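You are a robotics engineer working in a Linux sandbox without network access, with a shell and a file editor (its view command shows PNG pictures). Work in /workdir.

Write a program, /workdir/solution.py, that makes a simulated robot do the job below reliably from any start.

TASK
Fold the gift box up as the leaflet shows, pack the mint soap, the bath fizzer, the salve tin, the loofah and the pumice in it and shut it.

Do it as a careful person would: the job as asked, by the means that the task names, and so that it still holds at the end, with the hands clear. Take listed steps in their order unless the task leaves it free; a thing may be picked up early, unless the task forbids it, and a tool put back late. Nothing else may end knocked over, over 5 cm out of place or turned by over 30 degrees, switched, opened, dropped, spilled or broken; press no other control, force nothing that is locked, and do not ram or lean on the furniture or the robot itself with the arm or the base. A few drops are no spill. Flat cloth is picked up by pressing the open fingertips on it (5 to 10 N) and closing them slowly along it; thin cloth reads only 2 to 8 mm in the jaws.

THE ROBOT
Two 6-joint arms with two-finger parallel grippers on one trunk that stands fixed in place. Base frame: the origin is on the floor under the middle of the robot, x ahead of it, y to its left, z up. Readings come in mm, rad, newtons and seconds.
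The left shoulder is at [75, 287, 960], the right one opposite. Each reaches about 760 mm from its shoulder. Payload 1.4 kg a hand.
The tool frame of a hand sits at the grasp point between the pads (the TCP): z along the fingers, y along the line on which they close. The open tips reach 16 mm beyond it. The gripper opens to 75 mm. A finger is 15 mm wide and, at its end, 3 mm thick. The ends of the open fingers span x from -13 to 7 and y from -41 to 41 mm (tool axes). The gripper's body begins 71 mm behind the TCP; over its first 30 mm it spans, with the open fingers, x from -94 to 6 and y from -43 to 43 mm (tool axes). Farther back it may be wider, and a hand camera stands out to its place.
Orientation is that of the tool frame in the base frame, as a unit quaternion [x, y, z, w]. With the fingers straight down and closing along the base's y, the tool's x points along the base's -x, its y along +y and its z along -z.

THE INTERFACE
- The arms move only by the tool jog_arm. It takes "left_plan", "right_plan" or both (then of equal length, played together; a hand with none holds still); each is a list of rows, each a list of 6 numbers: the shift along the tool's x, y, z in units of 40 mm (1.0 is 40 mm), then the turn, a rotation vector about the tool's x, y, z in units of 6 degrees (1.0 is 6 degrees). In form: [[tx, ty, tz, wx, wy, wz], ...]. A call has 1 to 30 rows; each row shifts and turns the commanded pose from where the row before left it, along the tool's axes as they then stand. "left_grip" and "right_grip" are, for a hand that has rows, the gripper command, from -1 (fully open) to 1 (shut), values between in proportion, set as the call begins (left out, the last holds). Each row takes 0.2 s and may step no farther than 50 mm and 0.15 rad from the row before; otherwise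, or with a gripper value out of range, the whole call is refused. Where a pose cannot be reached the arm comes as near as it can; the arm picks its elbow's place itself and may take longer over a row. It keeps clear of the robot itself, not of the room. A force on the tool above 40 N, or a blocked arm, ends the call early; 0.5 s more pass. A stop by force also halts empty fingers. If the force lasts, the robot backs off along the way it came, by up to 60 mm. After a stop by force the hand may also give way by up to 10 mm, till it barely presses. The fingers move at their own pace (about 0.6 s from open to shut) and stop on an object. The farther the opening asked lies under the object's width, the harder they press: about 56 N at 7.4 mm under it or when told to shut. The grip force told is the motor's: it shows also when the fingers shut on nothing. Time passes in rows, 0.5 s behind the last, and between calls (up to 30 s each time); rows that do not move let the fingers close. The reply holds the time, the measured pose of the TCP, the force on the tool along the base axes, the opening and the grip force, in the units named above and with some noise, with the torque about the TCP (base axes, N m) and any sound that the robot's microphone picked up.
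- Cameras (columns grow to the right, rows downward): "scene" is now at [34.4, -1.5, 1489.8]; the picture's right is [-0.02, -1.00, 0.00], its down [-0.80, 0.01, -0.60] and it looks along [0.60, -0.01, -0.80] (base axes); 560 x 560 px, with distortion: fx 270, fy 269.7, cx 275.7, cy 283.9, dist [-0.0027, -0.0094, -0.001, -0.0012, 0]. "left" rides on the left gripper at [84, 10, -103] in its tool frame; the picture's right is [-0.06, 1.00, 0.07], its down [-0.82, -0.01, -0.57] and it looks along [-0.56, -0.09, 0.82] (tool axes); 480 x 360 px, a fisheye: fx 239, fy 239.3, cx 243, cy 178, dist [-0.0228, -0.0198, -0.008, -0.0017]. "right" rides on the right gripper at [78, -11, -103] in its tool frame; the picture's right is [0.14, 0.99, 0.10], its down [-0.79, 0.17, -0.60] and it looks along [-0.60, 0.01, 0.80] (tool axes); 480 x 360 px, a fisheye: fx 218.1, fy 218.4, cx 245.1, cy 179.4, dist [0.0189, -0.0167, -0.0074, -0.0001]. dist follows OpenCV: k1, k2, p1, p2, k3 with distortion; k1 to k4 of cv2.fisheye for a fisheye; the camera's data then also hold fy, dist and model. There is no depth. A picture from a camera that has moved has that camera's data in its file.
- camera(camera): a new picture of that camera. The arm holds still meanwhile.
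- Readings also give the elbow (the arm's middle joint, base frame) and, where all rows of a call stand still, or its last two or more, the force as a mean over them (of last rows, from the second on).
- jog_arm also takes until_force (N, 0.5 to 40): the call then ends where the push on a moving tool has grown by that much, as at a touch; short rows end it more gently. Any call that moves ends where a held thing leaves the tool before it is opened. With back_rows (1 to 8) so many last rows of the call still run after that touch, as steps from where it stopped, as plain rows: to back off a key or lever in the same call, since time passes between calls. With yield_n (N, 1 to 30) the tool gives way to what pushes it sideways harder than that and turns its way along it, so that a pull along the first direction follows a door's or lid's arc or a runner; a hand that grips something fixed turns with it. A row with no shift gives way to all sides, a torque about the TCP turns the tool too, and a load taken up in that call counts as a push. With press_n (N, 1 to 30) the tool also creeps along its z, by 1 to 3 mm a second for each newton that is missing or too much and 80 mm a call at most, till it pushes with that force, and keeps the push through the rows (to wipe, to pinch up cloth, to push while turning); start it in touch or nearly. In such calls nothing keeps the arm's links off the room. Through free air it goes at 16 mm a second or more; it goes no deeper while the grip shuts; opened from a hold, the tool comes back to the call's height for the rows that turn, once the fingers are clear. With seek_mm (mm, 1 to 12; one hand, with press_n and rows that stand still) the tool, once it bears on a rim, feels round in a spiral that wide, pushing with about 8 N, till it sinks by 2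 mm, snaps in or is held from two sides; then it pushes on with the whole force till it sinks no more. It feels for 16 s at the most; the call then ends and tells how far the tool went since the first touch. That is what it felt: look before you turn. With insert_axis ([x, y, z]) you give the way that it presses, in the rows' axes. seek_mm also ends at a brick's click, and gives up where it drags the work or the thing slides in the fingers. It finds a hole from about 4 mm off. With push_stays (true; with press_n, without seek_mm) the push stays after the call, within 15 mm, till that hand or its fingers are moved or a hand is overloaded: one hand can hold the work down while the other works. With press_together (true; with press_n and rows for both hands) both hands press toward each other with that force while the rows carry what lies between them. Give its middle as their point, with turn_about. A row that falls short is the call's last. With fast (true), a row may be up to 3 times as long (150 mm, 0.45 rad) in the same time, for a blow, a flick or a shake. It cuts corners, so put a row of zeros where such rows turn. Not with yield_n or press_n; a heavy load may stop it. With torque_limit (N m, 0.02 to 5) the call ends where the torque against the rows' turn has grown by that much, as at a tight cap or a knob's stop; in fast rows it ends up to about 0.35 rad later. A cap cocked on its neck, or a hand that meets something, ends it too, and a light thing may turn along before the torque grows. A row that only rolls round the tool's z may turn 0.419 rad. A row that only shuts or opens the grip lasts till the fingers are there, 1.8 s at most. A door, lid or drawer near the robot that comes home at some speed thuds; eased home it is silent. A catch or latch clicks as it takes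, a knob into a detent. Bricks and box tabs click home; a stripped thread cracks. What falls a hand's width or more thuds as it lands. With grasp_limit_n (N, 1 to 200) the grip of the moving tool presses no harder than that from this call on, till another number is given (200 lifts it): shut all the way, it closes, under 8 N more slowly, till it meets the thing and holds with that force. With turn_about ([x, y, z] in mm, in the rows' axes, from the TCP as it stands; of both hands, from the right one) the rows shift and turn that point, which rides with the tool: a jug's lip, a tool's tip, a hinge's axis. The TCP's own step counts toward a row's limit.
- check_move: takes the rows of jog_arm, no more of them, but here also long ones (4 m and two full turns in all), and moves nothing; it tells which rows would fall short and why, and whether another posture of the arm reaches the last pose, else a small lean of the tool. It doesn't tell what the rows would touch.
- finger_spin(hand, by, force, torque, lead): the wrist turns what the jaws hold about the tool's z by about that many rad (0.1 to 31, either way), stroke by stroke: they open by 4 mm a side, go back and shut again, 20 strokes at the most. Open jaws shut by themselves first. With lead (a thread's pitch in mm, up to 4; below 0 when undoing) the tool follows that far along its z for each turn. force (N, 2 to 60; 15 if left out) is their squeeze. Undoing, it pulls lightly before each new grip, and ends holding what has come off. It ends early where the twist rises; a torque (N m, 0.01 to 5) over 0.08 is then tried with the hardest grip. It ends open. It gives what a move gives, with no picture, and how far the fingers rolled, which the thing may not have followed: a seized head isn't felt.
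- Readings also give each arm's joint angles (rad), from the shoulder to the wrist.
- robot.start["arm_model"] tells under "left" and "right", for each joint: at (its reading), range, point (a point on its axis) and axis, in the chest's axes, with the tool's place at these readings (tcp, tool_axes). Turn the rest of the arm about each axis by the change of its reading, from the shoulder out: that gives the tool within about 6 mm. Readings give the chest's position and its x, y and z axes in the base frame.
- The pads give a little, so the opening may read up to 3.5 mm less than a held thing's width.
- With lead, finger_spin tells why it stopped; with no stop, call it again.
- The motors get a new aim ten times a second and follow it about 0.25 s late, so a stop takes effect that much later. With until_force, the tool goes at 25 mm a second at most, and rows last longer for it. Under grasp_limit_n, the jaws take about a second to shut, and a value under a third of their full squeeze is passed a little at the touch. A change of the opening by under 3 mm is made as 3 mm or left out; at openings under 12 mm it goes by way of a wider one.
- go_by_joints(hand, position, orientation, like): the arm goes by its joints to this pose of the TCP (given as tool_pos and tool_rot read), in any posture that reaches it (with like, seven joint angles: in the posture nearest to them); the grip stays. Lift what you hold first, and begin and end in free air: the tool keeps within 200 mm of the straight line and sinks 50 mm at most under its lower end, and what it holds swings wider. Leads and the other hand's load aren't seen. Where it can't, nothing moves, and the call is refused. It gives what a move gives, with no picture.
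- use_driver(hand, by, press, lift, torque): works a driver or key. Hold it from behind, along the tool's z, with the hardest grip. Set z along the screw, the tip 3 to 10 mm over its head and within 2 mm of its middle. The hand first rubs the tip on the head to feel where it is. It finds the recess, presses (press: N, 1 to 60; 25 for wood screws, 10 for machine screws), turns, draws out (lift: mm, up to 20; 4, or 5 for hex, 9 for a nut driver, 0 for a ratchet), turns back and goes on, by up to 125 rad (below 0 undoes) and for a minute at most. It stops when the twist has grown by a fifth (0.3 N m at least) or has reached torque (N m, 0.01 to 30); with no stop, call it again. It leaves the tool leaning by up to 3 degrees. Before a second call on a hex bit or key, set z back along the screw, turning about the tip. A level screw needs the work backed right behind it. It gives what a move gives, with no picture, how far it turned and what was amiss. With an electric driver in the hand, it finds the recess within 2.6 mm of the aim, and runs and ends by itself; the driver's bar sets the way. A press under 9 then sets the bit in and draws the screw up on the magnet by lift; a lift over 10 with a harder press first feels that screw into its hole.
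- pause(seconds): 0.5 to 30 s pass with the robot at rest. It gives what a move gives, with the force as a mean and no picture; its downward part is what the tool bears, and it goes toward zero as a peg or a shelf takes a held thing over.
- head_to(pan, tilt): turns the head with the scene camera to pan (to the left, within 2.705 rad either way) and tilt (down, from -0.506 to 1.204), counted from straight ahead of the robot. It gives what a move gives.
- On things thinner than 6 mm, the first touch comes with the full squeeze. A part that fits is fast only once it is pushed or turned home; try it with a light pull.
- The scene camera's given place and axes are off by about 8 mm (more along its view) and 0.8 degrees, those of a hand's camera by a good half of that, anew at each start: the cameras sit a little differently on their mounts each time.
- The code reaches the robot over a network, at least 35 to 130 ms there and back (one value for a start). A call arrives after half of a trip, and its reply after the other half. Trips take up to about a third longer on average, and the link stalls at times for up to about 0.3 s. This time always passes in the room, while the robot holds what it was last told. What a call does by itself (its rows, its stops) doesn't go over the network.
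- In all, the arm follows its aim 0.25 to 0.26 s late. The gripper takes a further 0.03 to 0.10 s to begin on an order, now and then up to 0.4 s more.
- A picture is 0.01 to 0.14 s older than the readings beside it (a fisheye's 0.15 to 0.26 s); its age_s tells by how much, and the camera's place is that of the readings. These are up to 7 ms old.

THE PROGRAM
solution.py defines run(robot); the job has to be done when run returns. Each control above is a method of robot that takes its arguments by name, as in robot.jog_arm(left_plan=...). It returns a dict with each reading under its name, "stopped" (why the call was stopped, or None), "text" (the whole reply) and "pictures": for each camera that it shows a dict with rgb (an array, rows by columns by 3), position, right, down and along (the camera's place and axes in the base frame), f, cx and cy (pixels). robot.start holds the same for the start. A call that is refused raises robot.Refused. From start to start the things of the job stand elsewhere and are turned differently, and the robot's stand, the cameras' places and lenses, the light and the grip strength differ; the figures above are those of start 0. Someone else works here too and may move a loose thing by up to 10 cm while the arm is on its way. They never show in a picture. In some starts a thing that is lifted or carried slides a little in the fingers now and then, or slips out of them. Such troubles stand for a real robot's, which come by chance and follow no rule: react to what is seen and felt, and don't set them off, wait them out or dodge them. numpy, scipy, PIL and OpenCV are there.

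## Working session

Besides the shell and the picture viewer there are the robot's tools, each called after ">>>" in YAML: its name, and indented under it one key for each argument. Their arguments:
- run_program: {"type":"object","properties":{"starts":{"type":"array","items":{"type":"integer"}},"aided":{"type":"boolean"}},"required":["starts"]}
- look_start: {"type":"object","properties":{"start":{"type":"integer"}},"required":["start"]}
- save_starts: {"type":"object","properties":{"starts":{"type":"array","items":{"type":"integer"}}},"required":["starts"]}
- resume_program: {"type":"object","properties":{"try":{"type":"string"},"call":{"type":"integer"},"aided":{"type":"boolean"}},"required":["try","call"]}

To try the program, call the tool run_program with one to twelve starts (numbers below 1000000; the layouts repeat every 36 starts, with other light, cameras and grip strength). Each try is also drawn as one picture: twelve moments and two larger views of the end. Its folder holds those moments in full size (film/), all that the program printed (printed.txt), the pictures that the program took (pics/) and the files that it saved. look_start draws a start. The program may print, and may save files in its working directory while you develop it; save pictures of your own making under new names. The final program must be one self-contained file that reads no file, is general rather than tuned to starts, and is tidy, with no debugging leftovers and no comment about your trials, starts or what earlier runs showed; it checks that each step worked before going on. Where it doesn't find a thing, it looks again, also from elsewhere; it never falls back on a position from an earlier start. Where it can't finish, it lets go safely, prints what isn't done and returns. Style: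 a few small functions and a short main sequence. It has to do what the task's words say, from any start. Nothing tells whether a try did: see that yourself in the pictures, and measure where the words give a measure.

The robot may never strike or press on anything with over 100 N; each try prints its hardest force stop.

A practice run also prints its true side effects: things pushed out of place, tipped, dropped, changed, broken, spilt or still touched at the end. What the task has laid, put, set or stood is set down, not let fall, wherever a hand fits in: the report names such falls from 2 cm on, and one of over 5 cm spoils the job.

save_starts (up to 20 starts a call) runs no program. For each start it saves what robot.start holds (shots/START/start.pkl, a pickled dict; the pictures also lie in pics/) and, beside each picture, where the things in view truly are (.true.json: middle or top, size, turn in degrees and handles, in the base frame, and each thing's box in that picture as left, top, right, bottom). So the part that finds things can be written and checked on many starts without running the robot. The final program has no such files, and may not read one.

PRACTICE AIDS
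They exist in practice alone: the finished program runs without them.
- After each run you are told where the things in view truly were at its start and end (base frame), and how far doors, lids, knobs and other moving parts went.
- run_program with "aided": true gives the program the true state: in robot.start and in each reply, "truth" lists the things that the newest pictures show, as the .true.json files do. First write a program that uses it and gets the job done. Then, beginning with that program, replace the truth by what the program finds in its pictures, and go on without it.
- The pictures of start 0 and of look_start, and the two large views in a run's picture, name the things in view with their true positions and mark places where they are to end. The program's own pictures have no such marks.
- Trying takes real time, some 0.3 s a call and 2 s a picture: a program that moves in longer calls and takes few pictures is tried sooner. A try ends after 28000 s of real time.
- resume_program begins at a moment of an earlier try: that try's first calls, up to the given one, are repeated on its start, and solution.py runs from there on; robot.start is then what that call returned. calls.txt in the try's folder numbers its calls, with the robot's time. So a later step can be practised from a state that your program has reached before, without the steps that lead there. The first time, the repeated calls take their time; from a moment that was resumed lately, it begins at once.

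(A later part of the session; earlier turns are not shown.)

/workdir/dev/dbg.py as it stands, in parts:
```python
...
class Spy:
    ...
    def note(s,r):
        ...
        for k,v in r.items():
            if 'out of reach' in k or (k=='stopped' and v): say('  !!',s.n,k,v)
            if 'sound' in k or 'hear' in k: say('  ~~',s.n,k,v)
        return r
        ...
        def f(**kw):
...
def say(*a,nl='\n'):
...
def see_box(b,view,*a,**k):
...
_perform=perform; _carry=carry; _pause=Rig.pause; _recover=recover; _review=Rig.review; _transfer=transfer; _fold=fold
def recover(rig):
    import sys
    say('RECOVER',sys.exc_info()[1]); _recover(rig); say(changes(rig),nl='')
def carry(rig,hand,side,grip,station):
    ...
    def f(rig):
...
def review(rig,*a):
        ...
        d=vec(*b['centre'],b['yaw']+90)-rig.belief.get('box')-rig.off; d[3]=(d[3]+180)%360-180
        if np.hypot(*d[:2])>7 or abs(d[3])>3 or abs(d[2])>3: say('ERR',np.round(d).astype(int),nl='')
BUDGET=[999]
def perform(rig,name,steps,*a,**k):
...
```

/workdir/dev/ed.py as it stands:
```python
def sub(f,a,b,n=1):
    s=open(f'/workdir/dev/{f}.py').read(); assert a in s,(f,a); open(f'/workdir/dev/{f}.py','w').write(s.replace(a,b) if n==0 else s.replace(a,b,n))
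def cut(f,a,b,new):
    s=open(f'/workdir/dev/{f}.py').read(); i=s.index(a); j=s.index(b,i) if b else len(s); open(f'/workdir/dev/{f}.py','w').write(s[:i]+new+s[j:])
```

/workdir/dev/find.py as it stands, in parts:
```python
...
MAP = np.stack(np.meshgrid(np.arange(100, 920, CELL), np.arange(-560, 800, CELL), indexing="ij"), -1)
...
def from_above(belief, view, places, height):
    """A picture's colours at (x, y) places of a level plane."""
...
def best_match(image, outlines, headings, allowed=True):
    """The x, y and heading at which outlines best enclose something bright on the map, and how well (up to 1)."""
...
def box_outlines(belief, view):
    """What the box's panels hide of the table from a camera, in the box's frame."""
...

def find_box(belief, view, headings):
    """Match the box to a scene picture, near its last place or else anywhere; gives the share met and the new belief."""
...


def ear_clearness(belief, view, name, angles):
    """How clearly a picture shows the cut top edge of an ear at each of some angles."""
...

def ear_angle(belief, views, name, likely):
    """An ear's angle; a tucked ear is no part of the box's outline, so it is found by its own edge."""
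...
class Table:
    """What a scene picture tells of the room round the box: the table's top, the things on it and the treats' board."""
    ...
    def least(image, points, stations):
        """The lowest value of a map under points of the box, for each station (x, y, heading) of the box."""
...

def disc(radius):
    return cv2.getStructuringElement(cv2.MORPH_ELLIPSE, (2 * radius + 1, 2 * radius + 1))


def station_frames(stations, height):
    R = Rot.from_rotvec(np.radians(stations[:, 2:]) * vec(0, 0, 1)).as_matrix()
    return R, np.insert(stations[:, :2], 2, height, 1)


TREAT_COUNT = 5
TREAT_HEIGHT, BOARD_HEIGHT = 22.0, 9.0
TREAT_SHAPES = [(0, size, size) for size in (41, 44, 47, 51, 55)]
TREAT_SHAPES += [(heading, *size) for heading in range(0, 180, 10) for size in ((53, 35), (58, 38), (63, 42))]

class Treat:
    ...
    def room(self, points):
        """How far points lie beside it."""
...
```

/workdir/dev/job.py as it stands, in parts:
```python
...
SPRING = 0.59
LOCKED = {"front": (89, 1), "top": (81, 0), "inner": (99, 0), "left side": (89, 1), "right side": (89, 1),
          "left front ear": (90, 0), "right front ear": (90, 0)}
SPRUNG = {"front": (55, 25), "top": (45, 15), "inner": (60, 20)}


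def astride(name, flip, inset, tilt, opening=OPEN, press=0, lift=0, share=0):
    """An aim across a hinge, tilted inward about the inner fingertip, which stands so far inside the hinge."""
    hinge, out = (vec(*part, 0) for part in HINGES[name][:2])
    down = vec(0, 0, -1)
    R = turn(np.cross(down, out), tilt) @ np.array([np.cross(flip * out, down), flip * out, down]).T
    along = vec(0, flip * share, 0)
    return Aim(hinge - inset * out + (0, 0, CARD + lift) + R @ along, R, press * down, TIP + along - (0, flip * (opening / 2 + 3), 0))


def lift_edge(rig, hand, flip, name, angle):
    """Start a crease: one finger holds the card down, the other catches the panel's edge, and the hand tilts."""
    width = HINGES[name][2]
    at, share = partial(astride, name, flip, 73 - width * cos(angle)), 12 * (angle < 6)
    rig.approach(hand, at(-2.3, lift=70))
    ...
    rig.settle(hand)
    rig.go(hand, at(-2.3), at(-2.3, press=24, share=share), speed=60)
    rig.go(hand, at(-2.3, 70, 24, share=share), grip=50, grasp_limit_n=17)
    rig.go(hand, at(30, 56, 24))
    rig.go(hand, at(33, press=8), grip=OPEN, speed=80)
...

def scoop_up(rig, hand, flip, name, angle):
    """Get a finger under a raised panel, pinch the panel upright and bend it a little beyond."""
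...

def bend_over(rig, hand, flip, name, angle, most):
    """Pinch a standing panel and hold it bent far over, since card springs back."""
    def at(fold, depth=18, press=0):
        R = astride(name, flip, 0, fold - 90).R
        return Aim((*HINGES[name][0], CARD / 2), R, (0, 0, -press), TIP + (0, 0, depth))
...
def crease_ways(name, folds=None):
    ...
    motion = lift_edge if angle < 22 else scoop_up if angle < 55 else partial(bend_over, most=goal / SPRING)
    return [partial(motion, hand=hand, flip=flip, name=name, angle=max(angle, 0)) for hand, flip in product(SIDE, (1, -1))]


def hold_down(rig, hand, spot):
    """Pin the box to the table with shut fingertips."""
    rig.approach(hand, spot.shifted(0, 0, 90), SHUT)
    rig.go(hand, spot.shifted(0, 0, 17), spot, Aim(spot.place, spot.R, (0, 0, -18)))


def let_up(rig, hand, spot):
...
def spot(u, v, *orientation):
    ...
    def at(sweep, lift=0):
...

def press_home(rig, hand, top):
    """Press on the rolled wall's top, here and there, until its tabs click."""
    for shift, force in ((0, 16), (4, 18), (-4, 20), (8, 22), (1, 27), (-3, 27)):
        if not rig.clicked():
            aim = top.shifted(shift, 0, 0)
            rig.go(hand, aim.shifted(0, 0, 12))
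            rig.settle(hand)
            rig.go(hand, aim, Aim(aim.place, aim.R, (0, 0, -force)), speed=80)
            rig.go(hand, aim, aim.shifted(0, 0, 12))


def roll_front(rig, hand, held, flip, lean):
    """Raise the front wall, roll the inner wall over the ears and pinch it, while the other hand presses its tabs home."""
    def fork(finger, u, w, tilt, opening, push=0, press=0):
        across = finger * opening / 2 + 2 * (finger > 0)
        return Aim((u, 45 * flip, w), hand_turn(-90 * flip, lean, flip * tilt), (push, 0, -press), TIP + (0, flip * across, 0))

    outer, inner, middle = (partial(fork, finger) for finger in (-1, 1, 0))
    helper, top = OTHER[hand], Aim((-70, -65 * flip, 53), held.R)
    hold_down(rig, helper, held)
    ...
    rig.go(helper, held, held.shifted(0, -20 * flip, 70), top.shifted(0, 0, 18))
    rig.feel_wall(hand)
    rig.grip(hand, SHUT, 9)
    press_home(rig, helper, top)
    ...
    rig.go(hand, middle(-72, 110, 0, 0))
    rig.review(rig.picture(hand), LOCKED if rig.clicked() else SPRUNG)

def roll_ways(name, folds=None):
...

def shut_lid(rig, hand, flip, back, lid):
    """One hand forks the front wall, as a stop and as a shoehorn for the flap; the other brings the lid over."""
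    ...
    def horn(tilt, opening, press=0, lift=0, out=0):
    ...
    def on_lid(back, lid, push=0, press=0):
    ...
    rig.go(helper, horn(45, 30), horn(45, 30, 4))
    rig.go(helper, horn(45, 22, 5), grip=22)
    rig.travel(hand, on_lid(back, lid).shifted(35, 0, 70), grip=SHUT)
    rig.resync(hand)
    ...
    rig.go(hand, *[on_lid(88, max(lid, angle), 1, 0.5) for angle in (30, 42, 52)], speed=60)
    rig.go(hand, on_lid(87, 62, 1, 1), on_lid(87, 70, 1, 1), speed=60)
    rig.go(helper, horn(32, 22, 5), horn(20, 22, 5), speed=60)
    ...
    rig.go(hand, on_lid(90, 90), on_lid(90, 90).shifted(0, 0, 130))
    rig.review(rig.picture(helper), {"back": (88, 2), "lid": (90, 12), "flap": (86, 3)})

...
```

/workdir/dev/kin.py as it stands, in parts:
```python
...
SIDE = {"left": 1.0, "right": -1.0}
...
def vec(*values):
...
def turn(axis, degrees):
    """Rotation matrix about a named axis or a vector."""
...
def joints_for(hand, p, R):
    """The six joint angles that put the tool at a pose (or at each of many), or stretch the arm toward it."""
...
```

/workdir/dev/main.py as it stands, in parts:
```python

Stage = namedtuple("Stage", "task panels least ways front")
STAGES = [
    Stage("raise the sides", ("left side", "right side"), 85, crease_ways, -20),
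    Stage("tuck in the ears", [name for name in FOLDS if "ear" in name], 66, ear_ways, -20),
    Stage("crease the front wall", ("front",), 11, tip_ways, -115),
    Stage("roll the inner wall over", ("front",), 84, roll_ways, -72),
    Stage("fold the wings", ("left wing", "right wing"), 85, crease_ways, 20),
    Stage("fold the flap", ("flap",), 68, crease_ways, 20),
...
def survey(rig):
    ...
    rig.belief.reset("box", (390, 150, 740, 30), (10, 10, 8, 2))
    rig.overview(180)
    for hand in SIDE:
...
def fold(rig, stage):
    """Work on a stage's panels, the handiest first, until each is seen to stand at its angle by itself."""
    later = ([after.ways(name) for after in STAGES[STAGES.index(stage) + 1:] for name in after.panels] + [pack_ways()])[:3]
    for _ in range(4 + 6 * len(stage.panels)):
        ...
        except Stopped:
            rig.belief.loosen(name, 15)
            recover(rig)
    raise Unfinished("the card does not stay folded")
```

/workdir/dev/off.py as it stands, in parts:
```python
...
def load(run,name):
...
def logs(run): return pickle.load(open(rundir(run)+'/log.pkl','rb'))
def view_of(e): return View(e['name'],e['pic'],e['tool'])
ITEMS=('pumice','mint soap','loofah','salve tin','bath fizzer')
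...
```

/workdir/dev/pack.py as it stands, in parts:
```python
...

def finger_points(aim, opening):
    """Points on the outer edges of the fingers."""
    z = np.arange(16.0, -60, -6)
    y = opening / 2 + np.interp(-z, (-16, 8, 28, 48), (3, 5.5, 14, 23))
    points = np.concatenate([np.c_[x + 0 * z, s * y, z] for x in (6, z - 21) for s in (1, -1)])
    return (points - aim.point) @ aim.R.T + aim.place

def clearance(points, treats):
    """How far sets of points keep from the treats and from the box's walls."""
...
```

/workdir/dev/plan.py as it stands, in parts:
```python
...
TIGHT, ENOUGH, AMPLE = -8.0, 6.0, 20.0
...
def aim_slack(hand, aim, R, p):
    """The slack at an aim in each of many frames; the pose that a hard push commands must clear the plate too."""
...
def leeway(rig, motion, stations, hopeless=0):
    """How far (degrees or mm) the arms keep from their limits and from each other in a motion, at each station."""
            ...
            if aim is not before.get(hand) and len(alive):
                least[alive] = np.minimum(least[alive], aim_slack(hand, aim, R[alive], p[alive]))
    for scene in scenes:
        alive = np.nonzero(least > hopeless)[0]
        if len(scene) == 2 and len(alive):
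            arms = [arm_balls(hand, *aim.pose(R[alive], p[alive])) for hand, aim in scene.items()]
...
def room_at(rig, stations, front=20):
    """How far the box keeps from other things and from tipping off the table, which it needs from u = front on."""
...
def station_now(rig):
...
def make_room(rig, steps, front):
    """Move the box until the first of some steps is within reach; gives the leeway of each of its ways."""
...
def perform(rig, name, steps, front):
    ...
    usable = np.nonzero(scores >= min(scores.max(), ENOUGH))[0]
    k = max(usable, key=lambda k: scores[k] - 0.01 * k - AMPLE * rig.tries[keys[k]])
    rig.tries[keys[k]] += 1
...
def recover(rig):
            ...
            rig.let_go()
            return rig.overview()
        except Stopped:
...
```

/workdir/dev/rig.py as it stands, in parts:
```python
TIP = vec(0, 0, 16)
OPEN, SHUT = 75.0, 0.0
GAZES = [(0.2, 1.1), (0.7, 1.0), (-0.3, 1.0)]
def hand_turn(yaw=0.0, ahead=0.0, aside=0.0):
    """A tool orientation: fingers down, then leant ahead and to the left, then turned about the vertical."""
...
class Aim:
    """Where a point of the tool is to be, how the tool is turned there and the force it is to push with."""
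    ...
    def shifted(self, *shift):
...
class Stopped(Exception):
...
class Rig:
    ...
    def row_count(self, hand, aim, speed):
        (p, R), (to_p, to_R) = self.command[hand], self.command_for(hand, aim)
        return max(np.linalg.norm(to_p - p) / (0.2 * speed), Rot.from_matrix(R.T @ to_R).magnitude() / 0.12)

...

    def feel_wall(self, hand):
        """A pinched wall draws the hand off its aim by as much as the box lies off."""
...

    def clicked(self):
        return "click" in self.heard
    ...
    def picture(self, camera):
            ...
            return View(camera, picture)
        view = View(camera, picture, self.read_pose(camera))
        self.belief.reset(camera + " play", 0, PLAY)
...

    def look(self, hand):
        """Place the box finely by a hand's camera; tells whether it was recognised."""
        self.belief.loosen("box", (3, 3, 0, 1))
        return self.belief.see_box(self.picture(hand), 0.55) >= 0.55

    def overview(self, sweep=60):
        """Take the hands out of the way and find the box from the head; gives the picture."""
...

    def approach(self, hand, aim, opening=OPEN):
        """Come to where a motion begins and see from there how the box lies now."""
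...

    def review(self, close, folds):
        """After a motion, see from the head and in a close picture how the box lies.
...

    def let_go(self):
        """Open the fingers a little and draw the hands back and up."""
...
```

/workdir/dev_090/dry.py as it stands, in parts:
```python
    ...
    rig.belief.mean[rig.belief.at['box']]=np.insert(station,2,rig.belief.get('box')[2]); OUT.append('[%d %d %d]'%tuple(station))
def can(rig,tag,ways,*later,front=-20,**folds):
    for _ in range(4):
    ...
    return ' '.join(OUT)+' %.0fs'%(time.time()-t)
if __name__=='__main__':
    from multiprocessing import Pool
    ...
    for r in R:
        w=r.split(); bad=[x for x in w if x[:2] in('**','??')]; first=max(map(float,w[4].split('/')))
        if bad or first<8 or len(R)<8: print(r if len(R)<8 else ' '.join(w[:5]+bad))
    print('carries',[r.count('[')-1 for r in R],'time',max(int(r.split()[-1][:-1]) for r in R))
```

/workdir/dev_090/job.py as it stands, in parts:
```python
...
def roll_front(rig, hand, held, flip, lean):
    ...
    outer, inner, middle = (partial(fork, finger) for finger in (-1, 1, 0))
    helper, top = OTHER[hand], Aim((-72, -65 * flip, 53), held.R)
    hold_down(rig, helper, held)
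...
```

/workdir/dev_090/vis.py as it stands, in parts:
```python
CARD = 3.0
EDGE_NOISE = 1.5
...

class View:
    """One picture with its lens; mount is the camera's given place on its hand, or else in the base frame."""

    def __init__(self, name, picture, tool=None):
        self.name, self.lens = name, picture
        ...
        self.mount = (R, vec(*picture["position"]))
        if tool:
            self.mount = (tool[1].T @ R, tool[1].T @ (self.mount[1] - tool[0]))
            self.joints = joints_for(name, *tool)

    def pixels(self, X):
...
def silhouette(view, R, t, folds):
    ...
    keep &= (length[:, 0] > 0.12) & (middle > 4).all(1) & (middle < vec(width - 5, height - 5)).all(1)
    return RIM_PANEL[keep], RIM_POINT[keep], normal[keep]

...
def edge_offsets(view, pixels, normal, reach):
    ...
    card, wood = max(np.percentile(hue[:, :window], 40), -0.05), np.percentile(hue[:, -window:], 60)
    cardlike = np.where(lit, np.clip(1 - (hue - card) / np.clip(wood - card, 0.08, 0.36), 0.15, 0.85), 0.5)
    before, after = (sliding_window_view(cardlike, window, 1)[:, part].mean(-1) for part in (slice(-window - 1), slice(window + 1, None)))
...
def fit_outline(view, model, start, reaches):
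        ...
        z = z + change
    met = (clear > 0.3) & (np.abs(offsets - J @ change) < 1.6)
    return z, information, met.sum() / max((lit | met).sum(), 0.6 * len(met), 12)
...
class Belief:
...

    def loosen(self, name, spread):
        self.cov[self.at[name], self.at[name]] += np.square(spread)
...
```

```bash
cd /workdir; python3 - <<'E'
exec(open('dev/ed.py').read())
# fingers hidden, tolerance
sub('vis','''    def __init__(self, name, picture, tool=None):''','''    def __init__(self, name, picture, tool=None, opening=0):''')
sub('vis','''        if tool:
            self.mount = (tool[1].T @ R, tool[1].T @ (self.mount[1] - tool[0]))
            self.joints = joints_for(name, *tool)
''','''        self.hidden = np.zeros(self.rgb.shape[:2], np.uint8)
        if tool:
            self.mount = (tool[1].T @ R, tool[1].T @ (self.mount[1] - tool[0]))
            self.joints = joints_for(name, *tool)
            for finger in finger_edges(opening):
                corners = self.pixels((finger - self.mount[1]) @ self.mount[0]).astype(np.int32)
                cv2.fillConvexPoly(self.hidden, cv2.convexHull(corners), 1)
            self.hidden = cv2.dilate(self.hidden, disc(6))
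''')
sub('vis','class View:','''def disc(radius):
    return cv2.getStructuringElement(cv2.MORPH_ELLIPSE, (2 * radius + 1, 2 * radius + 1))


def finger_edges(opening):
    """For each finger, points on its four edges in the tool's frame."""
    z = np.arange(16.0, -60, -6)
    thickness = np.interp(-z, (-16, 8, 28, 48), (3, 5.5, 14, 23))
    finger = np.concatenate([np.c_[x, opening / 2 + y, z] for x in (6 + 0 * z, z - 21) for y in (0 * z, thickness)])
    return np.array([finger, finger * (1, -1, 1)])


class View:''')
cut('find','def disc(','def station_frames','')
sub('vis','''    return RIM_PANEL[keep], RIM_POINT''','''    keep &= sample(view.hidden, middle[None])[0] == 0
    return RIM_PANEL[keep], RIM_POINT''')
sub('vis','(np.abs(offsets - J @ change) < 1.6)','(np.abs(offsets - J @ change) < (2.6 if view.name in SIDE else 1.6))')
cut('pack','def finger_points','def clearance','''def finger_points(aim, opening):
    return (finger_edges(opening).reshape(-1, 3) - aim.point) @ aim.R.T + aim.place


''')
sub('rig','View(camera, picture, self.read_pose(camera))','View(camera, picture, self.read_pose(camera), self.opening(camera))')
sub('off',"View(e['name'],e['pic'],e['tool'])","View(e['name'],e['pic'],e['tool'],e['w'].get(e['name'],0))")
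# hypotheses
sub('vis','''    def loosen(self''','''    def expect(self, folds):
        """Take the likely (angle, spread) of some panels."""
        for name, (angle, spread) in folds.items():
            self.reset(name, angle, spread)

    def loosen(self''')
cut('find','def find_box','def ear_clearness','''def find_box(belief, view, folds, lost):
    """Match the box with such folds to a scene picture, near its last place or else farther off.

    Gives the share of the outline that was met and the belief that goes with it.
    """
    near = deepcopy(belief)
    near.expect(folds)
    near.loosen("box", (12, 12, 0, 3))
    far, share = deepcopy(near), near.see_box(view)
    if share > 0.8:
        return share, near
    x, y, height, heading = far.get("box")
    colours, (sweep, reach) = from_above(far, view, MAP, height), (180, 450) if lost else (60, 160)
    (x, y, heading), _ = best_match(colours[..., 2] - 0.4 * colours[..., 1], box_outlines(far, view),
                                    heading + np.arange(-sweep, sweep, 3), np.linalg.norm(MAP - (x, y), axis=-1) < reach)
    far.mean[far.at["box"]] = x, y, height, heading
    return max((share, near), (far.see_box(view) - 0.05, far), key=lambda match: match[0])


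''')
cut('rig','    def overview(self','    def approach(self','''    def overview(self, outcomes=({},), lost=False):
        """Take the hands out of the way and find the box from the head, folded as one of some outcomes; gives the picture."""
        for hand in SIDE:
            self.park(hand)
        for pan, tilt in GAZES:
            if (pan, tilt) != self.gaze:
                self.gaze = pan, tilt
                self.note(self.robot.head_to(pan=pan, tilt=tilt))
            view = self.picture("scene")
            matches = [find_box(self.belief, view, folds, lost) for folds in outcomes]
            share, belief = max(matches, key=lambda match: match[0] + 0.06 * (match is matches[0]))
            if share >= 0.5:
                self.belief = belief
                return view
            for name, angle in self.belief.folds().items():
                self.belief.loosen(name, 6 * (angle > 5))
        raise Unfinished("the box is not to be seen")

''')
cut('rig','    def review(self','    def let_go','''    def review(self, close, folds, *others):
        """After a motion, see from the head and in a close picture how the box lies.

        folds gives the likely (angle, spread) of the panels that were worked on; others are less likely outcomes.
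        """
        self.doubted = False
        far = self.overview((folds, *others))
        self.belief.loosen("box", (5, 5, 0, 1.5))
        for name, (_, spread) in folds.items():
            self.belief.loosen(name, 0.6 * spread)
        self.belief.see_box(close)
        for name, (angle, spread) in folds.items():
            if "ear" in name and spread > 10:
                self.belief.reset(name, ear_angle(self.belief, (close, far), name, angle), 3)

''')
sub('rig','''    def look(self, hand):
        """Place the box finely by a hand's camera; tells whether it was recognised."""
''','''    def look(self, hand, folds=None):
        """Place the box finely by a hand's camera; tells whether it was recognised."""
        self.belief.expect(folds or {})
''')
cut('rig','    def feel_wall','    def clicked','''    def feel_floor(self, hand):
        """Learn the table's height from a fingertip that is pressing on the card."""
        q, point = self.joints(hand), self.aim[hand].point

        def height(x):
            p, R = self.belief.tool(hand, q, x)
            return (p + R @ point - self.belief.box(x)[1])[2:]

        self.belief.loosen(hand + " foot", (0, 0, 0.7))
        if not self.belief.observe(height, CARD / 2, 1.2) and height(None)[0] < -15:
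            raise Stopped("the card gave way")

''')
sub('job','''Aim(spot.place, spot.R, (0, 0, -18)))
''','''Aim(spot.place, spot.R, (0, 0, -18)))
    rig.feel_floor(hand)
''')
sub('job','''share=share), speed=60)
''','''share=share), speed=60)
    rig.feel_floor(hand)
''')
sub('job','rig.go(hand, at(30, 56, 24))','rig.go(hand, at(30, 56, 24), speed=50)')
sub('rig','.magnitude() / 0.12)','.magnitude() / min(0.12, speed / 650))')
# table under presses
sub('plan','''                least[alive] = np.minimum(least[alive], aim_slack(hand, aim, R[alive], p[alive]))
''','''                least[alive] = np.minimum(least[alive], aim_slack(hand, aim, R[alive], p[alive]))
                if aim.force[2] < -10:
                    least[alive] -= 99 * (rig.table.least(rig.table.inside, aim.place[None], stations[alive]) < 8)
''')
sub('plan','key=lambda k: scores[k] - 0.01 * k','key=lambda k: min(scores[k], 2 * ENOUGH) - 0.01 * k')
sub('plan','def recover(rig):','def recover(rig, outcomes=({},)):'); sub('plan','return rig.overview()','return rig.overview(outcomes)')
sub('dbg','def recover(rig):','def recover(rig,*a):'); sub('dbg',"say('RECOVER',sys.exc_info()[1]); _recover(rig)","say('RECOVER',str(sys.exc_info()[1])[:25]); _recover(rig,*a)")
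sub('dbg',"say('  !!',s.n,k,v)","say('  !!',s.n,k if k!='stopped' else '',str(v).replace('stopped in ','')[:62],nl='')"); sub('dbg',"say('  ~~',s.n,k,v)","say('~~',s.n,v,nl='')")
sub('dbg',"or abs(d[2])>3:","or abs(d[2])>7:")
# leaning creases
sub('job','def astride(name, flip, inset,','def astride(name, flip, lean, inset,')
sub('job','''    along = vec(0, flip * share, 0)
    return Aim(hinge - inset * out + (0, 0, CARD + lift) + R @ along, R, press * down, TIP + along - (0, flip * (opening / 2 + 3), 0))''','''    R, along = R @ turn("y", lean), vec(0, flip * share, 0)
    corner = TIP - (5 * np.sign(lean), flip * (opening / 2 + 3), 0)
    return Aim(hinge - inset * out + (0, 0, CARD + lift) + R @ along, R, press * down, corner + along)''')
for m in ('lift_edge','scoop_up','bend_over'): sub('job',f'def {m}(rig, hand, flip, name',f'def {m}(rig, hand, flip, lean, name')
sub('job','partial(astride, name, flip,','partial(astride, name, flip, lean,',0); sub('job','astride(name, flip, 0, fold','astride(name, flip, lean, 0, fold')
cut('job','    return [partial(motion, hand=hand','\n\ndef hold_down','''    movable = not folds or max(folds.values()) >= 55
    return [partial(motion, hand=hand, flip=flip, lean=lean, name=name, angle=max(angle, 0))
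            for lean, hand, flip in product((0,) if movable else (0, 12, -12, 22, -22), SIDE, (1, -1))]
''')
# roll
cut('job','def press_home','def roll_front','''def press_home(rig, hand, top):
    """Press on the rolled wall's top, here and there, until its tabs click."""
    for shift in (0, -4, 4):
        if not rig.clicked():
            aim = top.shifted(shift, 0, 0)
            rig.go(hand, aim.shifted(0, 0, 10))
            rig.settle(hand)
            rig.go(hand, aim, Aim(aim.place, aim.R, (0, 0, -16)), speed=60)
            rig.go(hand, aim, aim.shifted(0, 0, 12))


def rolled(rig):
    """The folds of the rolled front wall; its top counts as home only if the tabs were heard to click."""
    top = 81 if rig.clicked() else 75
    return {"front": (89, 1), "top": (top, 0), "inner": (180 - top, 0), "left side": (89, 1), "right side": (89, 1),
            "left front ear": (90, 0), "right front ear": (90, 0)}


''')
cut('job','LOCKED = {','\n\ndef astride','SPRUNG = {"front": (50, 20), "top": (50, 10), "inner": (55, 20)}\n')
sub('job','Aim((-70, -65 * flip, 53), held.R)','Aim((-72, -65 * flip, 53), held.R)')
sub('job','    rig.feel_wall(hand)\n','    rig.look(helper, rolled(rig))\n')
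sub('job','LOCKED if rig.clicked() else SPRUNG)','rolled(rig), SPRUNG)')
sub('job','def shut_lid(','''def lock_tabs(rig, hand, top):
    rig.approach(hand, top.shifted(0, 0, 50), SHUT)
    press_home(rig, hand, top)
    rig.go(hand, top.shifted(0, 0, 60))
    rig.review(rig.picture(hand), rolled(rig), SPRUNG)


def lock_ways(name, folds=None):
    return [partial(lock_tabs, hand=hand, top=Aim((-71, 0, 53), hand_turn(yaw, ahead)))
            for ahead, yaw, hand in product((0, 15), (0, -40, 40), SIDE)]


def shut_lid(''')
sub('job','''    rig.go(helper, horn(45, 22, 5), grip=22)
''','''    rig.go(helper, horn(45, 22, 10), grip=22)
''')
sub('job','''    rig.go(hand, on_lid(87, 62, 1, 1)''','''    rig.go(helper, horn(45, 22, 5))
    rig.go(hand, on_lid(87, 62, 1, 1)''')
sub('job','"flap": (86, 3)})','"flap": (86, 3)}, AJAR)')
sub('job','SPRUNG = {','AJAR = {"back": (48, 10), "lid": (40, 15)}\nSPRUNG = {')
sub('main','"task panels least ways front"','"task panels least ways front"')
sub('main','''    Stage("fold the wings"''','''    Stage("press the tabs home", ("top",), 80, lock_ways, -72),
    Stage("fold the wings"''')
sub('main','''            rig.belief.loosen(name, 15)
            recover(rig)''','''            recover(rig, [{}, *({name: (angle, 12)} for angle in (25, 55, 85)), *{"front": [SPRUNG], "lid": [AJAR]}.get(name, [])])''')
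sub('main','rig.overview(180)','rig.overview(lost=True)')
sub('main','for after in STAGES[STAGES.index(stage) + 1:] for name in after.panels]','for after in STAGES[STAGES.index(stage) + 1:] for name in after.panels if name != "top"]')
cut('dry','def can(','if __name__','''def perform(rig,name,steps,front):
    sc=make_room(rig,steps,front); a=rig.belief.folds()[name]; f=steps[0][0].func.__name__
    OUT.append(('' if sc.max()>=ENOUGH else '??%.0f'%sc.max())+f[:2]+''.join(w[0] for w in name.split()))
    new={'lift_edge':30,'scoop_up':65,'bend_over':72 if name=='flap' else 88,'tuck_ear':88,'tip_over':20,'roll_front':90,'shut_lid':90}[f]; rig.belief.reset(name,new,0)
    if f=='roll_front': rig.belief.reset('top',81,0); rig.belief.reset('inner',99,0)
def dry(s):
    real=sorted(glob.glob(f'/workdir/runs/*_start{s}/trace.pkl'))
    if real:
        r=real[-1].split('/')[-2].replace('start',''); rig=load(r,'27'); rig.table=Table(rig.belief,view_of(logs(r)[7]))
    else: rig=layout(s)
    OUT[:]=[str(s),'[%d %d %d]'%tuple(station_now(rig)[0])]; t=time.time()
    try:
        for st in STAGES: fold(rig,st)
    except Unfinished: OUT.append('**'+st.task.split()[-1])
    return ' '.join(OUT)+' %.0fs'%(time.time()-t)
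''')
sub('dry',"; first=max(map(float,w[4].split('/')))","; first=9"); sub('dry','w[:5]+bad','w[:4]+bad')
E
OMP_NUM_THREADS=1 python3 dev/dry.py 9 34 5 12
```

```text
9 [430 202 49] lils scls lirs [348 267 -10] scrs bels bers tulfe tulbe [396 153 20] turfe [336 381 40] turbe [408 248 10] tif rof [252 267 -10] lirw lilw sclw belw scrw berw lif [336 248 90] scf bef tib shl 22s
34 [461 57 33] lils scls [360 229 -10] bels lirs scrs bers tulfe tulbe [432 96 -40] turbe turfe tif [432 96 -20] rof [300 20 50] lirw lilw sclw [372 20 110] scrw berw [312 96 50] [288 267 -10] belw [360 96 70] lif scf bef tib shl 33s
5 [275 277 86] lirs scrs [240 248 20] [300 324 -30] lils scls bels [240 210 20] [300 305 50] bers turbe [384 381 60] tulbe [300 305 100] turfe [264 210 0] [300 362 -40] tulfe tif **over 26s
12 [346 302 16] lils scls bels lirs scrs bers [348 305 30] tulbe turbe [324 343 -20] tulfe [348 210 30] turfe tif rof [252 286 0] lilw sclw belw lirw scrw berw lif [324 267 90] scf bef tib shl 21s
carries [6, 8, 8, 5] time 33
```

```bash
cd /workdir; cat > /tmp/t.py <<'E'
exec(open('/workdir/dev/dry.py').read().split("if __name__")[0])
rig=layout(5); print(rig.table.board)
for n in FOLDS:
    if 'side' in n or 'ear' in n: rig.belief.reset(n,88,0)
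rig.belief.reset('front',20,0)
st=np.array(list(product(range(240,481,8),range(20,401,10),range(-40,111,5))),float); room=room_at(rig,st,-72)
W=roll_ways('front'); L=np.array([leeway(rig,w,st) for w in W]); l=L.max(0)
for k in np.argsort(-np.minimum(l-4,room))[:4]: print(st[k],room[k].round(1),l[k].round(1),L[:,k].argmax())
m=l>7; print(' '.join('%d:%d-%d/%d-%d'%(h,*np.c_[st[k].min(0),st[k].max(0)][:2].ravel()) for h in range(-40,111,10) if (k:=m&(st[:,2]==h)).any()))
m=room>3; print(' '.join('%d:%d-%d/%d-%d'%(h,*np.c_[st[k].min(0),st[k].max(0)][:2].ravel()) for h in range(-40,111,10) if (k:=m&(st[:,2]==h)).any()))
E
OMP_NUM_THREADS=1 python3 /tmp/t.py; python3 dev/mk.py e1
```

```text
[290. -31. 184.]
[320. 240.  35.] 2.0 5.5 22
[320. 230.  35.] 2.0 5.5 22
[360. 230.  20.] 0.0 6.1 21
[400.  40.  30.] 0.0 12.9 13
-30:456-480/20-100 -20:416-480/20-210 -10:392-480/20-280 0:384-480/20-290 10:392-480/20-280 20:352-480/20-240 30:336-480/20-280 40:336-480/60-260 50:360-416/120-200
-40:240-360/280-400 -30:240-336/250-400 -20:240-320/210-400 -10:240-312/190-400 0:240-312/180-400 10:240-320/170-400 20:240-312/190-400 30:240-320/210-400 40:240-344/240-400 50:240-408/250-400 60:240-456/260-400 70:240-472/260-400 80:240-480/250-400 90:240-480/250-400 100:240-480/220-400 110:240-480/180-400
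```

>>> run_program:
  starts: [9,12,34]
  aided: true

```text
start 9: the program ran to its end; ended at 503 s after 336 calls; force stops 0; side effects: gb right back ear is still touched; picture: runs/093_start9/film.png
truly, at the start (base frame, mm): gift box middle [430.0, 212.0, 750.0], turned -40.0 degrees; mint soap middle [507.0, -187.0, 767.0], turned -19.0 degrees; gift box inside top [431.0, 213.0, 751.0], turned -40.0 degrees; bath fizzer middle [577.0, -120.0, 768.0], turned 41.0 degrees; salve tin middle [442.0, -118.0, 768.0], turned 93.0 degrees; loofah middle [516.0, -80.0, 769.0]; pumice middle [594.0, -14.0, 769.0], turned -69.0 degrees; gift box wall top middle [346.0, 113.0, 750.0], turned to -0.0 degrees (shut 90.0, open 0.0); gift box inner wall middle [329.0, 92.0, 750.0], turned to -0.0 degrees (shut 90.0, open 0.0); gift box front wall middle [364.0, 134.0, 750.0], turned to -0.0 degrees (shut 90.0, open 0.0); gift box left front ear middle [271.0, 212.0, 750.0], turned to -0.0 degrees (shut 90.0, open 0.0); gift box left side middle [337.0, 290.0, 750.0], turned to 0.0 degrees (shut 90.0, open 0.0); gift box right front ear middle [456.0, 55.0, 750.0], turned to -0.0 degrees (shut 90.0, open 0.0); gift box right side middle [522.0, 133.0, 750.0], turned to 0.0 degrees (shut 90.0, open 0.0); gift box back wall middle [495.0, 289.0, 750.0], turned to -0.0 degrees (shut 90.0, open 0.0); gift box left back ear middle [402.0, 367.0, 750.0], turned to 0.0 degrees (shut 90.0, open 0.0)
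truly, at the end (base frame, mm): gift box middle [225.0, 158.0, 165.0], turned -128.0 degrees; mint soap middle [507.0, -187.0, 767.0], turned -19.0 degrees; gift box inside top [224.0, 158.0, 163.0], turned -128.0 degrees; bath fizzer middle [577.0, -120.0, 768.0], turned 41.0 degrees; salve tin middle [442.0, -118.0, 768.0], turned 93.0 degrees; loofah middle [516.0, -80.0, 769.0]; pumice middle [594.0, -14.0, 769.0], turned -69.0 degrees
truly, parts that move: gift box wall top turns from 90 (shut) to 0 (open) degrees: -0 at the start, -0 to -0 on the way, -0 at the end; gift box inner wall turns from 90 (shut) to 0 (open) degrees: -0 at the start, -0 to -0 on the way, -0 at the end; gift box front wall turns from 90 (shut) to 0 (open) degrees: -0 at the start, -0.2 to 0.6 on the way, 0 at the end; gift box left front ear turns from 90 (shut) to 0 (open) degrees: -0 at the start, -30.6 to 155.1 on the way, 88.3 at the end; gift box left side turns from 90 (shut) to 0 (open) degrees: 0 at the start, 0 to 148.8 on the way, 89 at the end; gift box right front ear turns from 90 (shut) to 0 (open) degrees: -0 at the start, -29.7 to -0 on the way, -13.9 at the end; gift box right side turns from 90 (shut) to 0 (open) degrees: 0 at the start, 0 to 148.6 on the way, 87.7 at the end; gift box back wall turns from 90 (shut) to 0 (open) degrees: -0 at the start, -1 to 0.4 on the way, -0 at the end

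start 12: the program ran to its end; ended at 1352 s after 842 calls; force stops 0; side effects: none; picture: runs/093_start12/film.png
truly, at the start (base frame, mm): gift box middle [352.0, 302.0, 738.0], turned -73.0 degrees; mint soap middle [526.0, -102.0, 756.0], turned 114.0 degrees; gift box inside top [354.0, 303.0, 739.0], turned -73.0 degrees; bath fizzer middle [415.0, -40.0, 757.0], turned -35.0 degrees; salve tin middle [526.0, -19.0, 756.0], turned 58.0 degrees; loofah middle [441.0, -135.0, 757.0]; pumice middle [444.0, 55.0, 756.0], turned -32.0 degrees; gift box right side middle [387.0, 186.0, 738.0], turned to 0.0 degrees (shut 90.0, open 0.0); gift box right front ear middle [289.0, 157.0, 738.0], turned to -0.0 degrees (shut 90.0, open 0.0); gift box front wall middle [255.0, 273.0, 738.0], turned to -0.0 degrees (shut 90.0, open 0.0); gift box wall top middle [229.0, 265.0, 738.0], turned to -0.0 degrees (shut 90.0, open 0.0); gift box right back ear middle [484.0, 216.0, 738.0], turned to 0.0 degrees (shut 90.0, open 0.0); treats board middle [475.0, -43.0, 741.0], turned -171.0 degrees; gift box inner wall middle [202.0, 257.0, 738.0], turned to -0.0 degrees (shut 90.0, open 0.0); gift box back wall middle [449.0, 332.0, 738.0], turned to -0.0 degrees (shut 90.0, open 0.0); gift box left side middle [317.0, 418.0, 738.0], turned to 0.0 degrees (shut 90.0, open 0.0)
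truly, at the end (base frame, mm): gift box middle [346.0, 200.0, 738.0], turned -1.0 degrees; mint soap middle [304.0, 188.0, 751.0], turned 93.0 degrees; gift box inside top [346.0, 202.0, 739.0], turned -1.0 degrees; bath fizzer middle [305.0, 245.0, 751.0], turned -156.0 degrees; salve tin middle [356.0, 236.0, 750.0], turned -180.0 degrees; loofah middle [390.0, 182.0, 752.0]; pumice middle [401.0, 238.0, 750.0], turned -124.0 degrees; gift box left back ear middle [279.0, 276.0, 763.0], turned to 89.4 degrees (shut 90.0, open 0.0); gift box back wall middle [348.0, 278.0, 763.0], turned to 87.6 degrees (shut 90.0, open 0.0); gift box right back ear middle [417.0, 272.0, 762.0], turned to 89.5 degrees (shut 90.0, open 0.0); gift box left lid wing middle [254.0, 207.0, 765.0], turned to 89.6 degrees (shut 90.0, open 0.0); gift box lid middle [347.0, 207.0, 784.0], turned to 94.9 degrees (shut 90.0, open 0.0); gift box left side middle [250.0, 203.0, 763.0], turned to 89.7 degrees (shut 90.0, open 0.0); gift box right lid wing middle [439.0, 203.0, 765.0], turned to 89.7 degrees (shut 90.0, open 0.0); gift box right side middle [443.0, 198.0, 763.0], turned to 90.3 degrees (shut 90.0, open 0.0)
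truly, parts that move: gift box right side turns from 90 (shut) to 0 (open) degrees: 0 at the start, 0 to 148.9 on the way, 90.3 at the end; gift box right front ear turns from 90 (shut) to 0 (open) degrees: -0 at the start, -31.1 to 153.2 on the way, 89.6 at the end; gift box front wall turns from 90 (shut) to 0 (open) degrees: -0 at the start, -0 to 90.1 on the way, 89.4 at the end; gift box wall top turns from 90 (shut) to 0 (open) degrees: -0 at the start, -0.2 to 97.9 on the way, 85.9 at the end; gift box right back ear turns from 90 (shut) to 0 (open) degrees: 0 at the start, -31.7 to 153.2 on the way, 89.5 at the end; gift box inner wall turns from 90 (shut) to 0 (open) degrees: -0 at the start, -0 to 109.1 on the way, 93.3 at the end; gift box back wall turns from 90 (shut) to 0 (open) degrees: -0 at the start, -1.4 to 87.6 on the way, 87.6 at the end; gift box left side turns from 90 (shut) to 0 (open) degrees: 0 at the start, 0 to 148.7 on the way, 89.7 at the end

start 34: the program ran to its end; ended at 1139 s after 758 calls; force stops 0; side effects: none; picture: runs/093_start34/film.png
truly, at the start (base frame, mm): gift box middle [465.0, 56.0, 744.0], turned -57.0 degrees; mint soap middle [430.0, -377.0, 762.0], turned 23.0 degrees; gift box inside top [466.0, 57.0, 746.0], turned -57.0 degrees; bath fizzer middle [486.0, -283.0, 764.0], turned -124.0 degrees; salve tin middle [357.0, -352.0, 763.0], turned 91.0 degrees; loofah middle [375.0, -271.0, 765.0]; pumice middle [433.0, -217.0, 763.0], turned 95.0 degrees; gift box inner wall middle [334.0, -31.0, 744.0], turned to -0.0 degrees (shut 90.0, open 0.0); gift box wall top middle [357.0, -16.0, 744.0], turned to -0.0 degrees (shut 90.0, open 0.0); gift box left front ear middle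 [313.0, 100.0, 744.0], turned to -0.0 degrees (shut 90.0, open 0.0); gift box front wall middle [381.0, 0.0, 744.0], turned to -0.0 degrees (shut 90.0, open 0.0); treats board middle [437.0, -298.0, 748.0], turned 162.0 degrees; gift box left side middle [398.0, 157.0, 744.0], turned to 0.0 degrees (shut 90.0, open 0.0); gift box right front ear middle [446.0, -102.0, 744.0], turned to -0.0 degrees (shut 90.0, open 0.0); gift box right side middle [532.0, -45.0, 744.0], turned to 0.0 degrees (shut 90.0, open 0.0); gift box left back ear middle [482.0, 212.0, 744.0], turned to 0.0 degrees (shut 90.0, open 0.0)
truly, at the end (base frame, mm): gift box middle [407.0, 90.0, 744.0], turned -106.0 degrees; mint soap middle [430.0, -377.0, 762.0], turned 23.0 degrees; gift box inside top [409.0, 90.0, 746.0], turned -106.0 degrees; bath fizzer middle [486.0, -283.0, 764.0], turned -124.0 degrees; salve tin middle [357.0, -352.0, 763.0], turned 91.0 degrees; loofah middle [375.0, -271.0, 765.0]; pumice middle [433.0, -217.0, 763.0], turned 95.0 degrees; treats board middle [437.0, -298.0, 748.0], turned 162.0 degrees
truly, parts that move: gift box inner wall turns from 90 (shut) to 0 (open) degrees: -0 at the start, -0 to 109.5 on the way, 85 at the end; gift box wall top turns from 90 (shut) to 0 (open) degrees: -0 at the start, -0 to 97.8 on the way, 94.1 at the end; gift box left front ear turns from 90 (shut) to 0 (open) degrees: -0 at the start, -32.3 to 152.5 on the way, 89.6 at the end; gift box front wall turns from 90 (shut) to 0 (open) degrees: -0 at the start, -1.1 to 90.5 on the way, 89.4 at the end; gift box left side turns from 90 (shut) to 0 (open) degrees: 0 at the start, 0 to 149.2 on the way, 91.5 at the end; gift box right front ear turns from 90 (shut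) to 0 (open) degrees: -0 at the start, -27.8 to 150.2 on the way, 89.6 at the end; gift box right side turns from 90 (shut) to 0 (open) degrees: 0 at the start, 0 to 148.2 on the way, 91.5 at the end; gift box left back ear turns from 90 (shut) to 0 (open) degrees: 0 at the start, -32.8 to 148.3 on the way, 57.5 at the end
```

```bash
cd /workdir; dev/L 3
```

```text
##### 093_start12 
box [346 303 738 17] 
27 lift L 0 ls > ls=18 
45 lift L 12 ls > ls=28 
63 scoop L 0 ls > ls=65 
83 bend L 0 ls > ls=88 lfe=-14 lbe=-14 
103 lift L 0 rs <l#21:58> > rs=17 
120 lift L 0 rs <l#24:57> > lbe=-14 rs=28 
137 scoop L 0 rs <l#27:54> > rs=65 
157 bend L 0 rs <l#29:54> 
RECOVER the box is not where it w 
167 bend L 0 rs <l#31:56> <l#32:55> > rs=88 rfe=-15 rbe=-15 
186 tuck L lbe 0 <l#36:60> > lbe=93/98  [348 210 30]
227 tuck R rfe 75 > rfe=88 
250 carry lr [276 248 60] <l#45:51> 
RECOVER the box is not where it w 
260 carry lr [276 248 60] <l#47:50> > 
277 tuck L rbe 50 > rbe=87/92 
300 carry lr [348 362 -30] > rs=89 
317 tuck L lfe 75 <l#58:41> 
RECOVER the box is not where it w 
335 tuck L lfe 100 <l#61:47> > lfe=89/96 
358 tip L front > front=21  [348 210 40]
395 roll R 33 > front=90 top=75 inner=104 lfe=90 
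443 lock L ~~ 450 click, click > top=85/81 inner=94/99 
458 lift L 0 lw > lw=23 
475 scoop L 0 lw > lw=64  [240 305 10]
513 lift L 0 rw > rw=17 
530 bend L 0 lw <l#91:55> > lw=90 
549 lift L 0 rw > rw=33 
566 scoop L 0 rw > rw=65 
586 bend L 0 rw > rw=90 
604 lift L 0 flap > flap=23  [324 267 90]
643 scoop L 0 flap > flap=67/71 
663 tip L back > back=23  [336 210 90]
== mark pack 699 t=1092 
705 take R [-329 -165 9] lean20 mint [8 1 12] put [-21 44] [7 -2 0] 
728 take L [-165 -87 9] lean0 pumi [3 0 12] put [35 -52] [1 -1 -1] 
750 take R [-358 -75 9] lean30 loof [6 -4 13] put [-21 -40] [2 -1 1] 
774 take L [-260 -57 9] lean0 bath [4 1 13] put [39 44] [3 -1 0] 
794 take L [-241 -172 9] lean31 salv [3 4 12] put [35 -4] [1 -3 -5] 
811 shut L !! 828 row 4 (R hand): the held thing L the tool; the commande > back=88 lid=95/101 flap=85 lbe=89/98 
== mark end 842 t=1352 
##### 093_start34 
box [461 57 741 34] 
27 lift L -22 ls > ls=19 
44 lift L 22 ls > ls=33 ERR [-8 -5 3 1] 
61 scoop L -22 ls > ls=64  [360 229 -10]
100 bend L 0 ls > ls=89 lfe=-15 lbe=-16 
119 lift L 0 rs > rs=18 ERR [-11 -2 5 0] 
136 lift L 0 rs > rs=29 ERR [-9 -1 5 0] 
153 scoop L 0 rs > rs=64 ERR [-10 -1 5 1] 
173 bend L 0 rs > rs=88 rfe=-13 rbe=-13 ERR [-7 0 5 1] 
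191 tuck L lfe 75 > lfe=87 ERR [-10 2 5 1] 
214 tuck L lbe 25 > lbe=-12 
237 tuck L lbe 25 > lbe=-12/-4 
260 tuck L lbe 50 > lbe=84/94 
283 carry ll [432 96 -40] > ERR [-3 8 6 2] 
301 tuck R rbe 0 > rbe=92/100 
324 tuck L rfe 75 > rfe=86 ERR [-8 -1 6 1] 
347 tip L front > front=22 ERR [5 7 7 3] 
366 carry ll [432 96 -20] > ERR [-6 6 7 1] 
385 roll R 33 > front=90/73 top=76/51 inner=103/61 lfe=90 rfe=90 ERR [-12 6 6 1] 
437 roll R 33 ~~ 460 click, click > front=90/68 top=80/51 inner=99/59 lbe=57/93 ERR [-14 7 5 1] 
474 roll L 10 > front=90 top=82/75 inner=97/105 rs=92 ERR [-7 1 6 1] 
521 lock L > front=89/69 top=88/50 inner=91/56 ERR [-7 2 6 1] 
544 lock L > top=91/51 inner=88/60 ERR [-16 5 6 1] 
571 lock L > ls=92 ERR [-12 4 6 1] 
594 lock L > inner=85/56 
615 lock R > 
640 lock L > inner=85/59 
662 lock L > front=89 top=94/75 inner=85/105 ls=92 
686 lock R <r#105:52> > front=90/70 top=94/51 inner=85/58 
712 lock R > front=90 top=94/75 inner=85/105 
736 lock L > front=89/69 top=94/50 inner=85/56 ERR [-8 1 5 1] 
END the card does not stay folded 
##### 093_start9 
box [431 202 747 49] 
27 lift L 0 ls > ls=18 
48 lift L -12 ls > ls=30 
68 scoop L 0 ls > ls=63 
90 lift L 0 rs > rs=13 
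111 lift L 0 rs > rs=24  [360 248 -10]
146 scoop L 0 rs > rs=66 
165 bend L 0 ls > ls=88 lfe=-14 lbe=-15 
184 bend L 0 rs > rs=88 rfe=-14 rbe=-14 
204 tuck L lfe 75 > lfe=88/82 
227 tuck L lbe 25 > lbe=91/98  [336 381 40] [336 381 40] [336 381 40] [336 381 40]
320 tuck L rbe 50 ~~ 325 thud 
RECOVER the card gave way <s#56:6> <s#56:0> <s#56:3> <s#56:0> <s#56:3> <s#56:0> <s#56:3> <s#56:0> <s#57:2> <s#57:0> <s#57:1> <s#57:0> <s#57:2> <s#57:0> <s#57:2> <s#57:0> <s#58:2> <s#58:0> <s#58:4> <s#58:0> <s#58:4> <s#58:0> <s#58:4> <s#58:0> 
END the box is not to be seen 
```

```bash
cd /workdir; dev/T 93_34 223-228 269-273 | cut -c1-90; dev/T 93_12 420-432 | grep ',53 d' | cut -c1-90; dev/T 93_9 325 | cut -c1-60
cat > dev/shares.py <<'E'
exec(open('/workdir/dev/off.py').read()); exec(os.environ.get('X',''))
def f(r):
    out=[]
    for i,e in enumerate(logs(r)[:100]):
        if i%3 or 'fits' not in e or i<8: continue
        B=Belief(); B.mean,B.cov=[a.copy() for a in e['fits'][0]]; out.append((e['name']=='scene',B.see_box(view_of(e))))
    o=np.array(out); return r+' '+' '.join('%.2f/%.2f'%(s.mean(),s.min()) for k in (0,1) for s in [o[o[:,0]==k,1]])
from multiprocessing import Pool
with Pool(2) as p: print(' | '.join(p.map(f,sys.argv[1:],1)))
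E
sed -i 's|np.clip(wood - card, 0.08, 0.36)|np.interp(wood - card, *HUE_SPAN)|; s|^CARD = 3.0$|CARD = 3.0\nHUE_SPAN = (0.08, 0.36, 1.0), (0.08, 0.36, 0.36)|' dev/vis.py
for x in 0.36 0.6 0.9; do X="HUE_SPAN=(0.08,0.36,1.0),(0.08,0.36,$x)" OMP_NUM_THREADS=1 python3 dev/shares.py 93_12 93_34 91_14 91_2 92_11 93_9; done
```

```text
224 l 103,134,12 d 1,0,2 F -1,0,1 w0  [-4 -3 6] 0.4
225 l 34,92,35 d 1,-2,-1 F -2,-2,0 w0 ls=82 lbe=-12 
227 l 94,61,81 d -2,2,-5 F -3,-1,-2 w0  
228 l 50,135,38 d -1,1,4 F -3,-1,1 w0  
270 l 107,130,12 d 1,1,3 F 4,2,-1 w0  [0 2 8] -0.4
271 l 34,92,35 d 9,-4,-2 F 0,0,1 w0 ls=71 lbe=148 
273 l 94,61,81 d 6,0,-5 F 9,2,-1 w0 ls=73 lbe=84 
425 l -72,65,53 d 1,1,1 F -1,0,16 w0  
428 l -76,65,53 d 1,0,-1 F -2,0,15 w0  
432 l -68,65,53 d 27,-1,-29 F -2,2,1 w0  
325 r -160,-60,3 d -61,-33,-67 F 2,4,7 w0  [-227 -100 -581] 
93_12 0.82/0.51 0.97/0.96 | 93_34 0.91/0.73 0.81/0.63 | 91_14 0.96/0.75 0.88/0.72 | 91_2 0.95/0.88 0.90/0.80 | 92_11 0.97/0.87 0.95/0.94 | 93_9 0.92/0.69 0.79/0.02
93_12 0.92/0.66 0.99/0.98 | 93_34 0.91/0.76 0.93/0.90 | 91_14 0.95/0.79 0.90/0.78 | 91_2 0.94/0.87 0.88/0.75 | 92_11 0.95/0.82 0.95/0.91 | 93_9 0.92/0.70 0.80/0.02
93_12 0.98/0.90 0.98/0.97 | 93_34 0.89/0.56 0.91/0.86 | 91_14 0.93/0.79 0.86/0.61 | 91_2 0.93/0.82 0.89/0.73 | 92_11 0.91/0.72 0.90/0.78 | 93_9 0.90/0.68 0.81/0.02
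```

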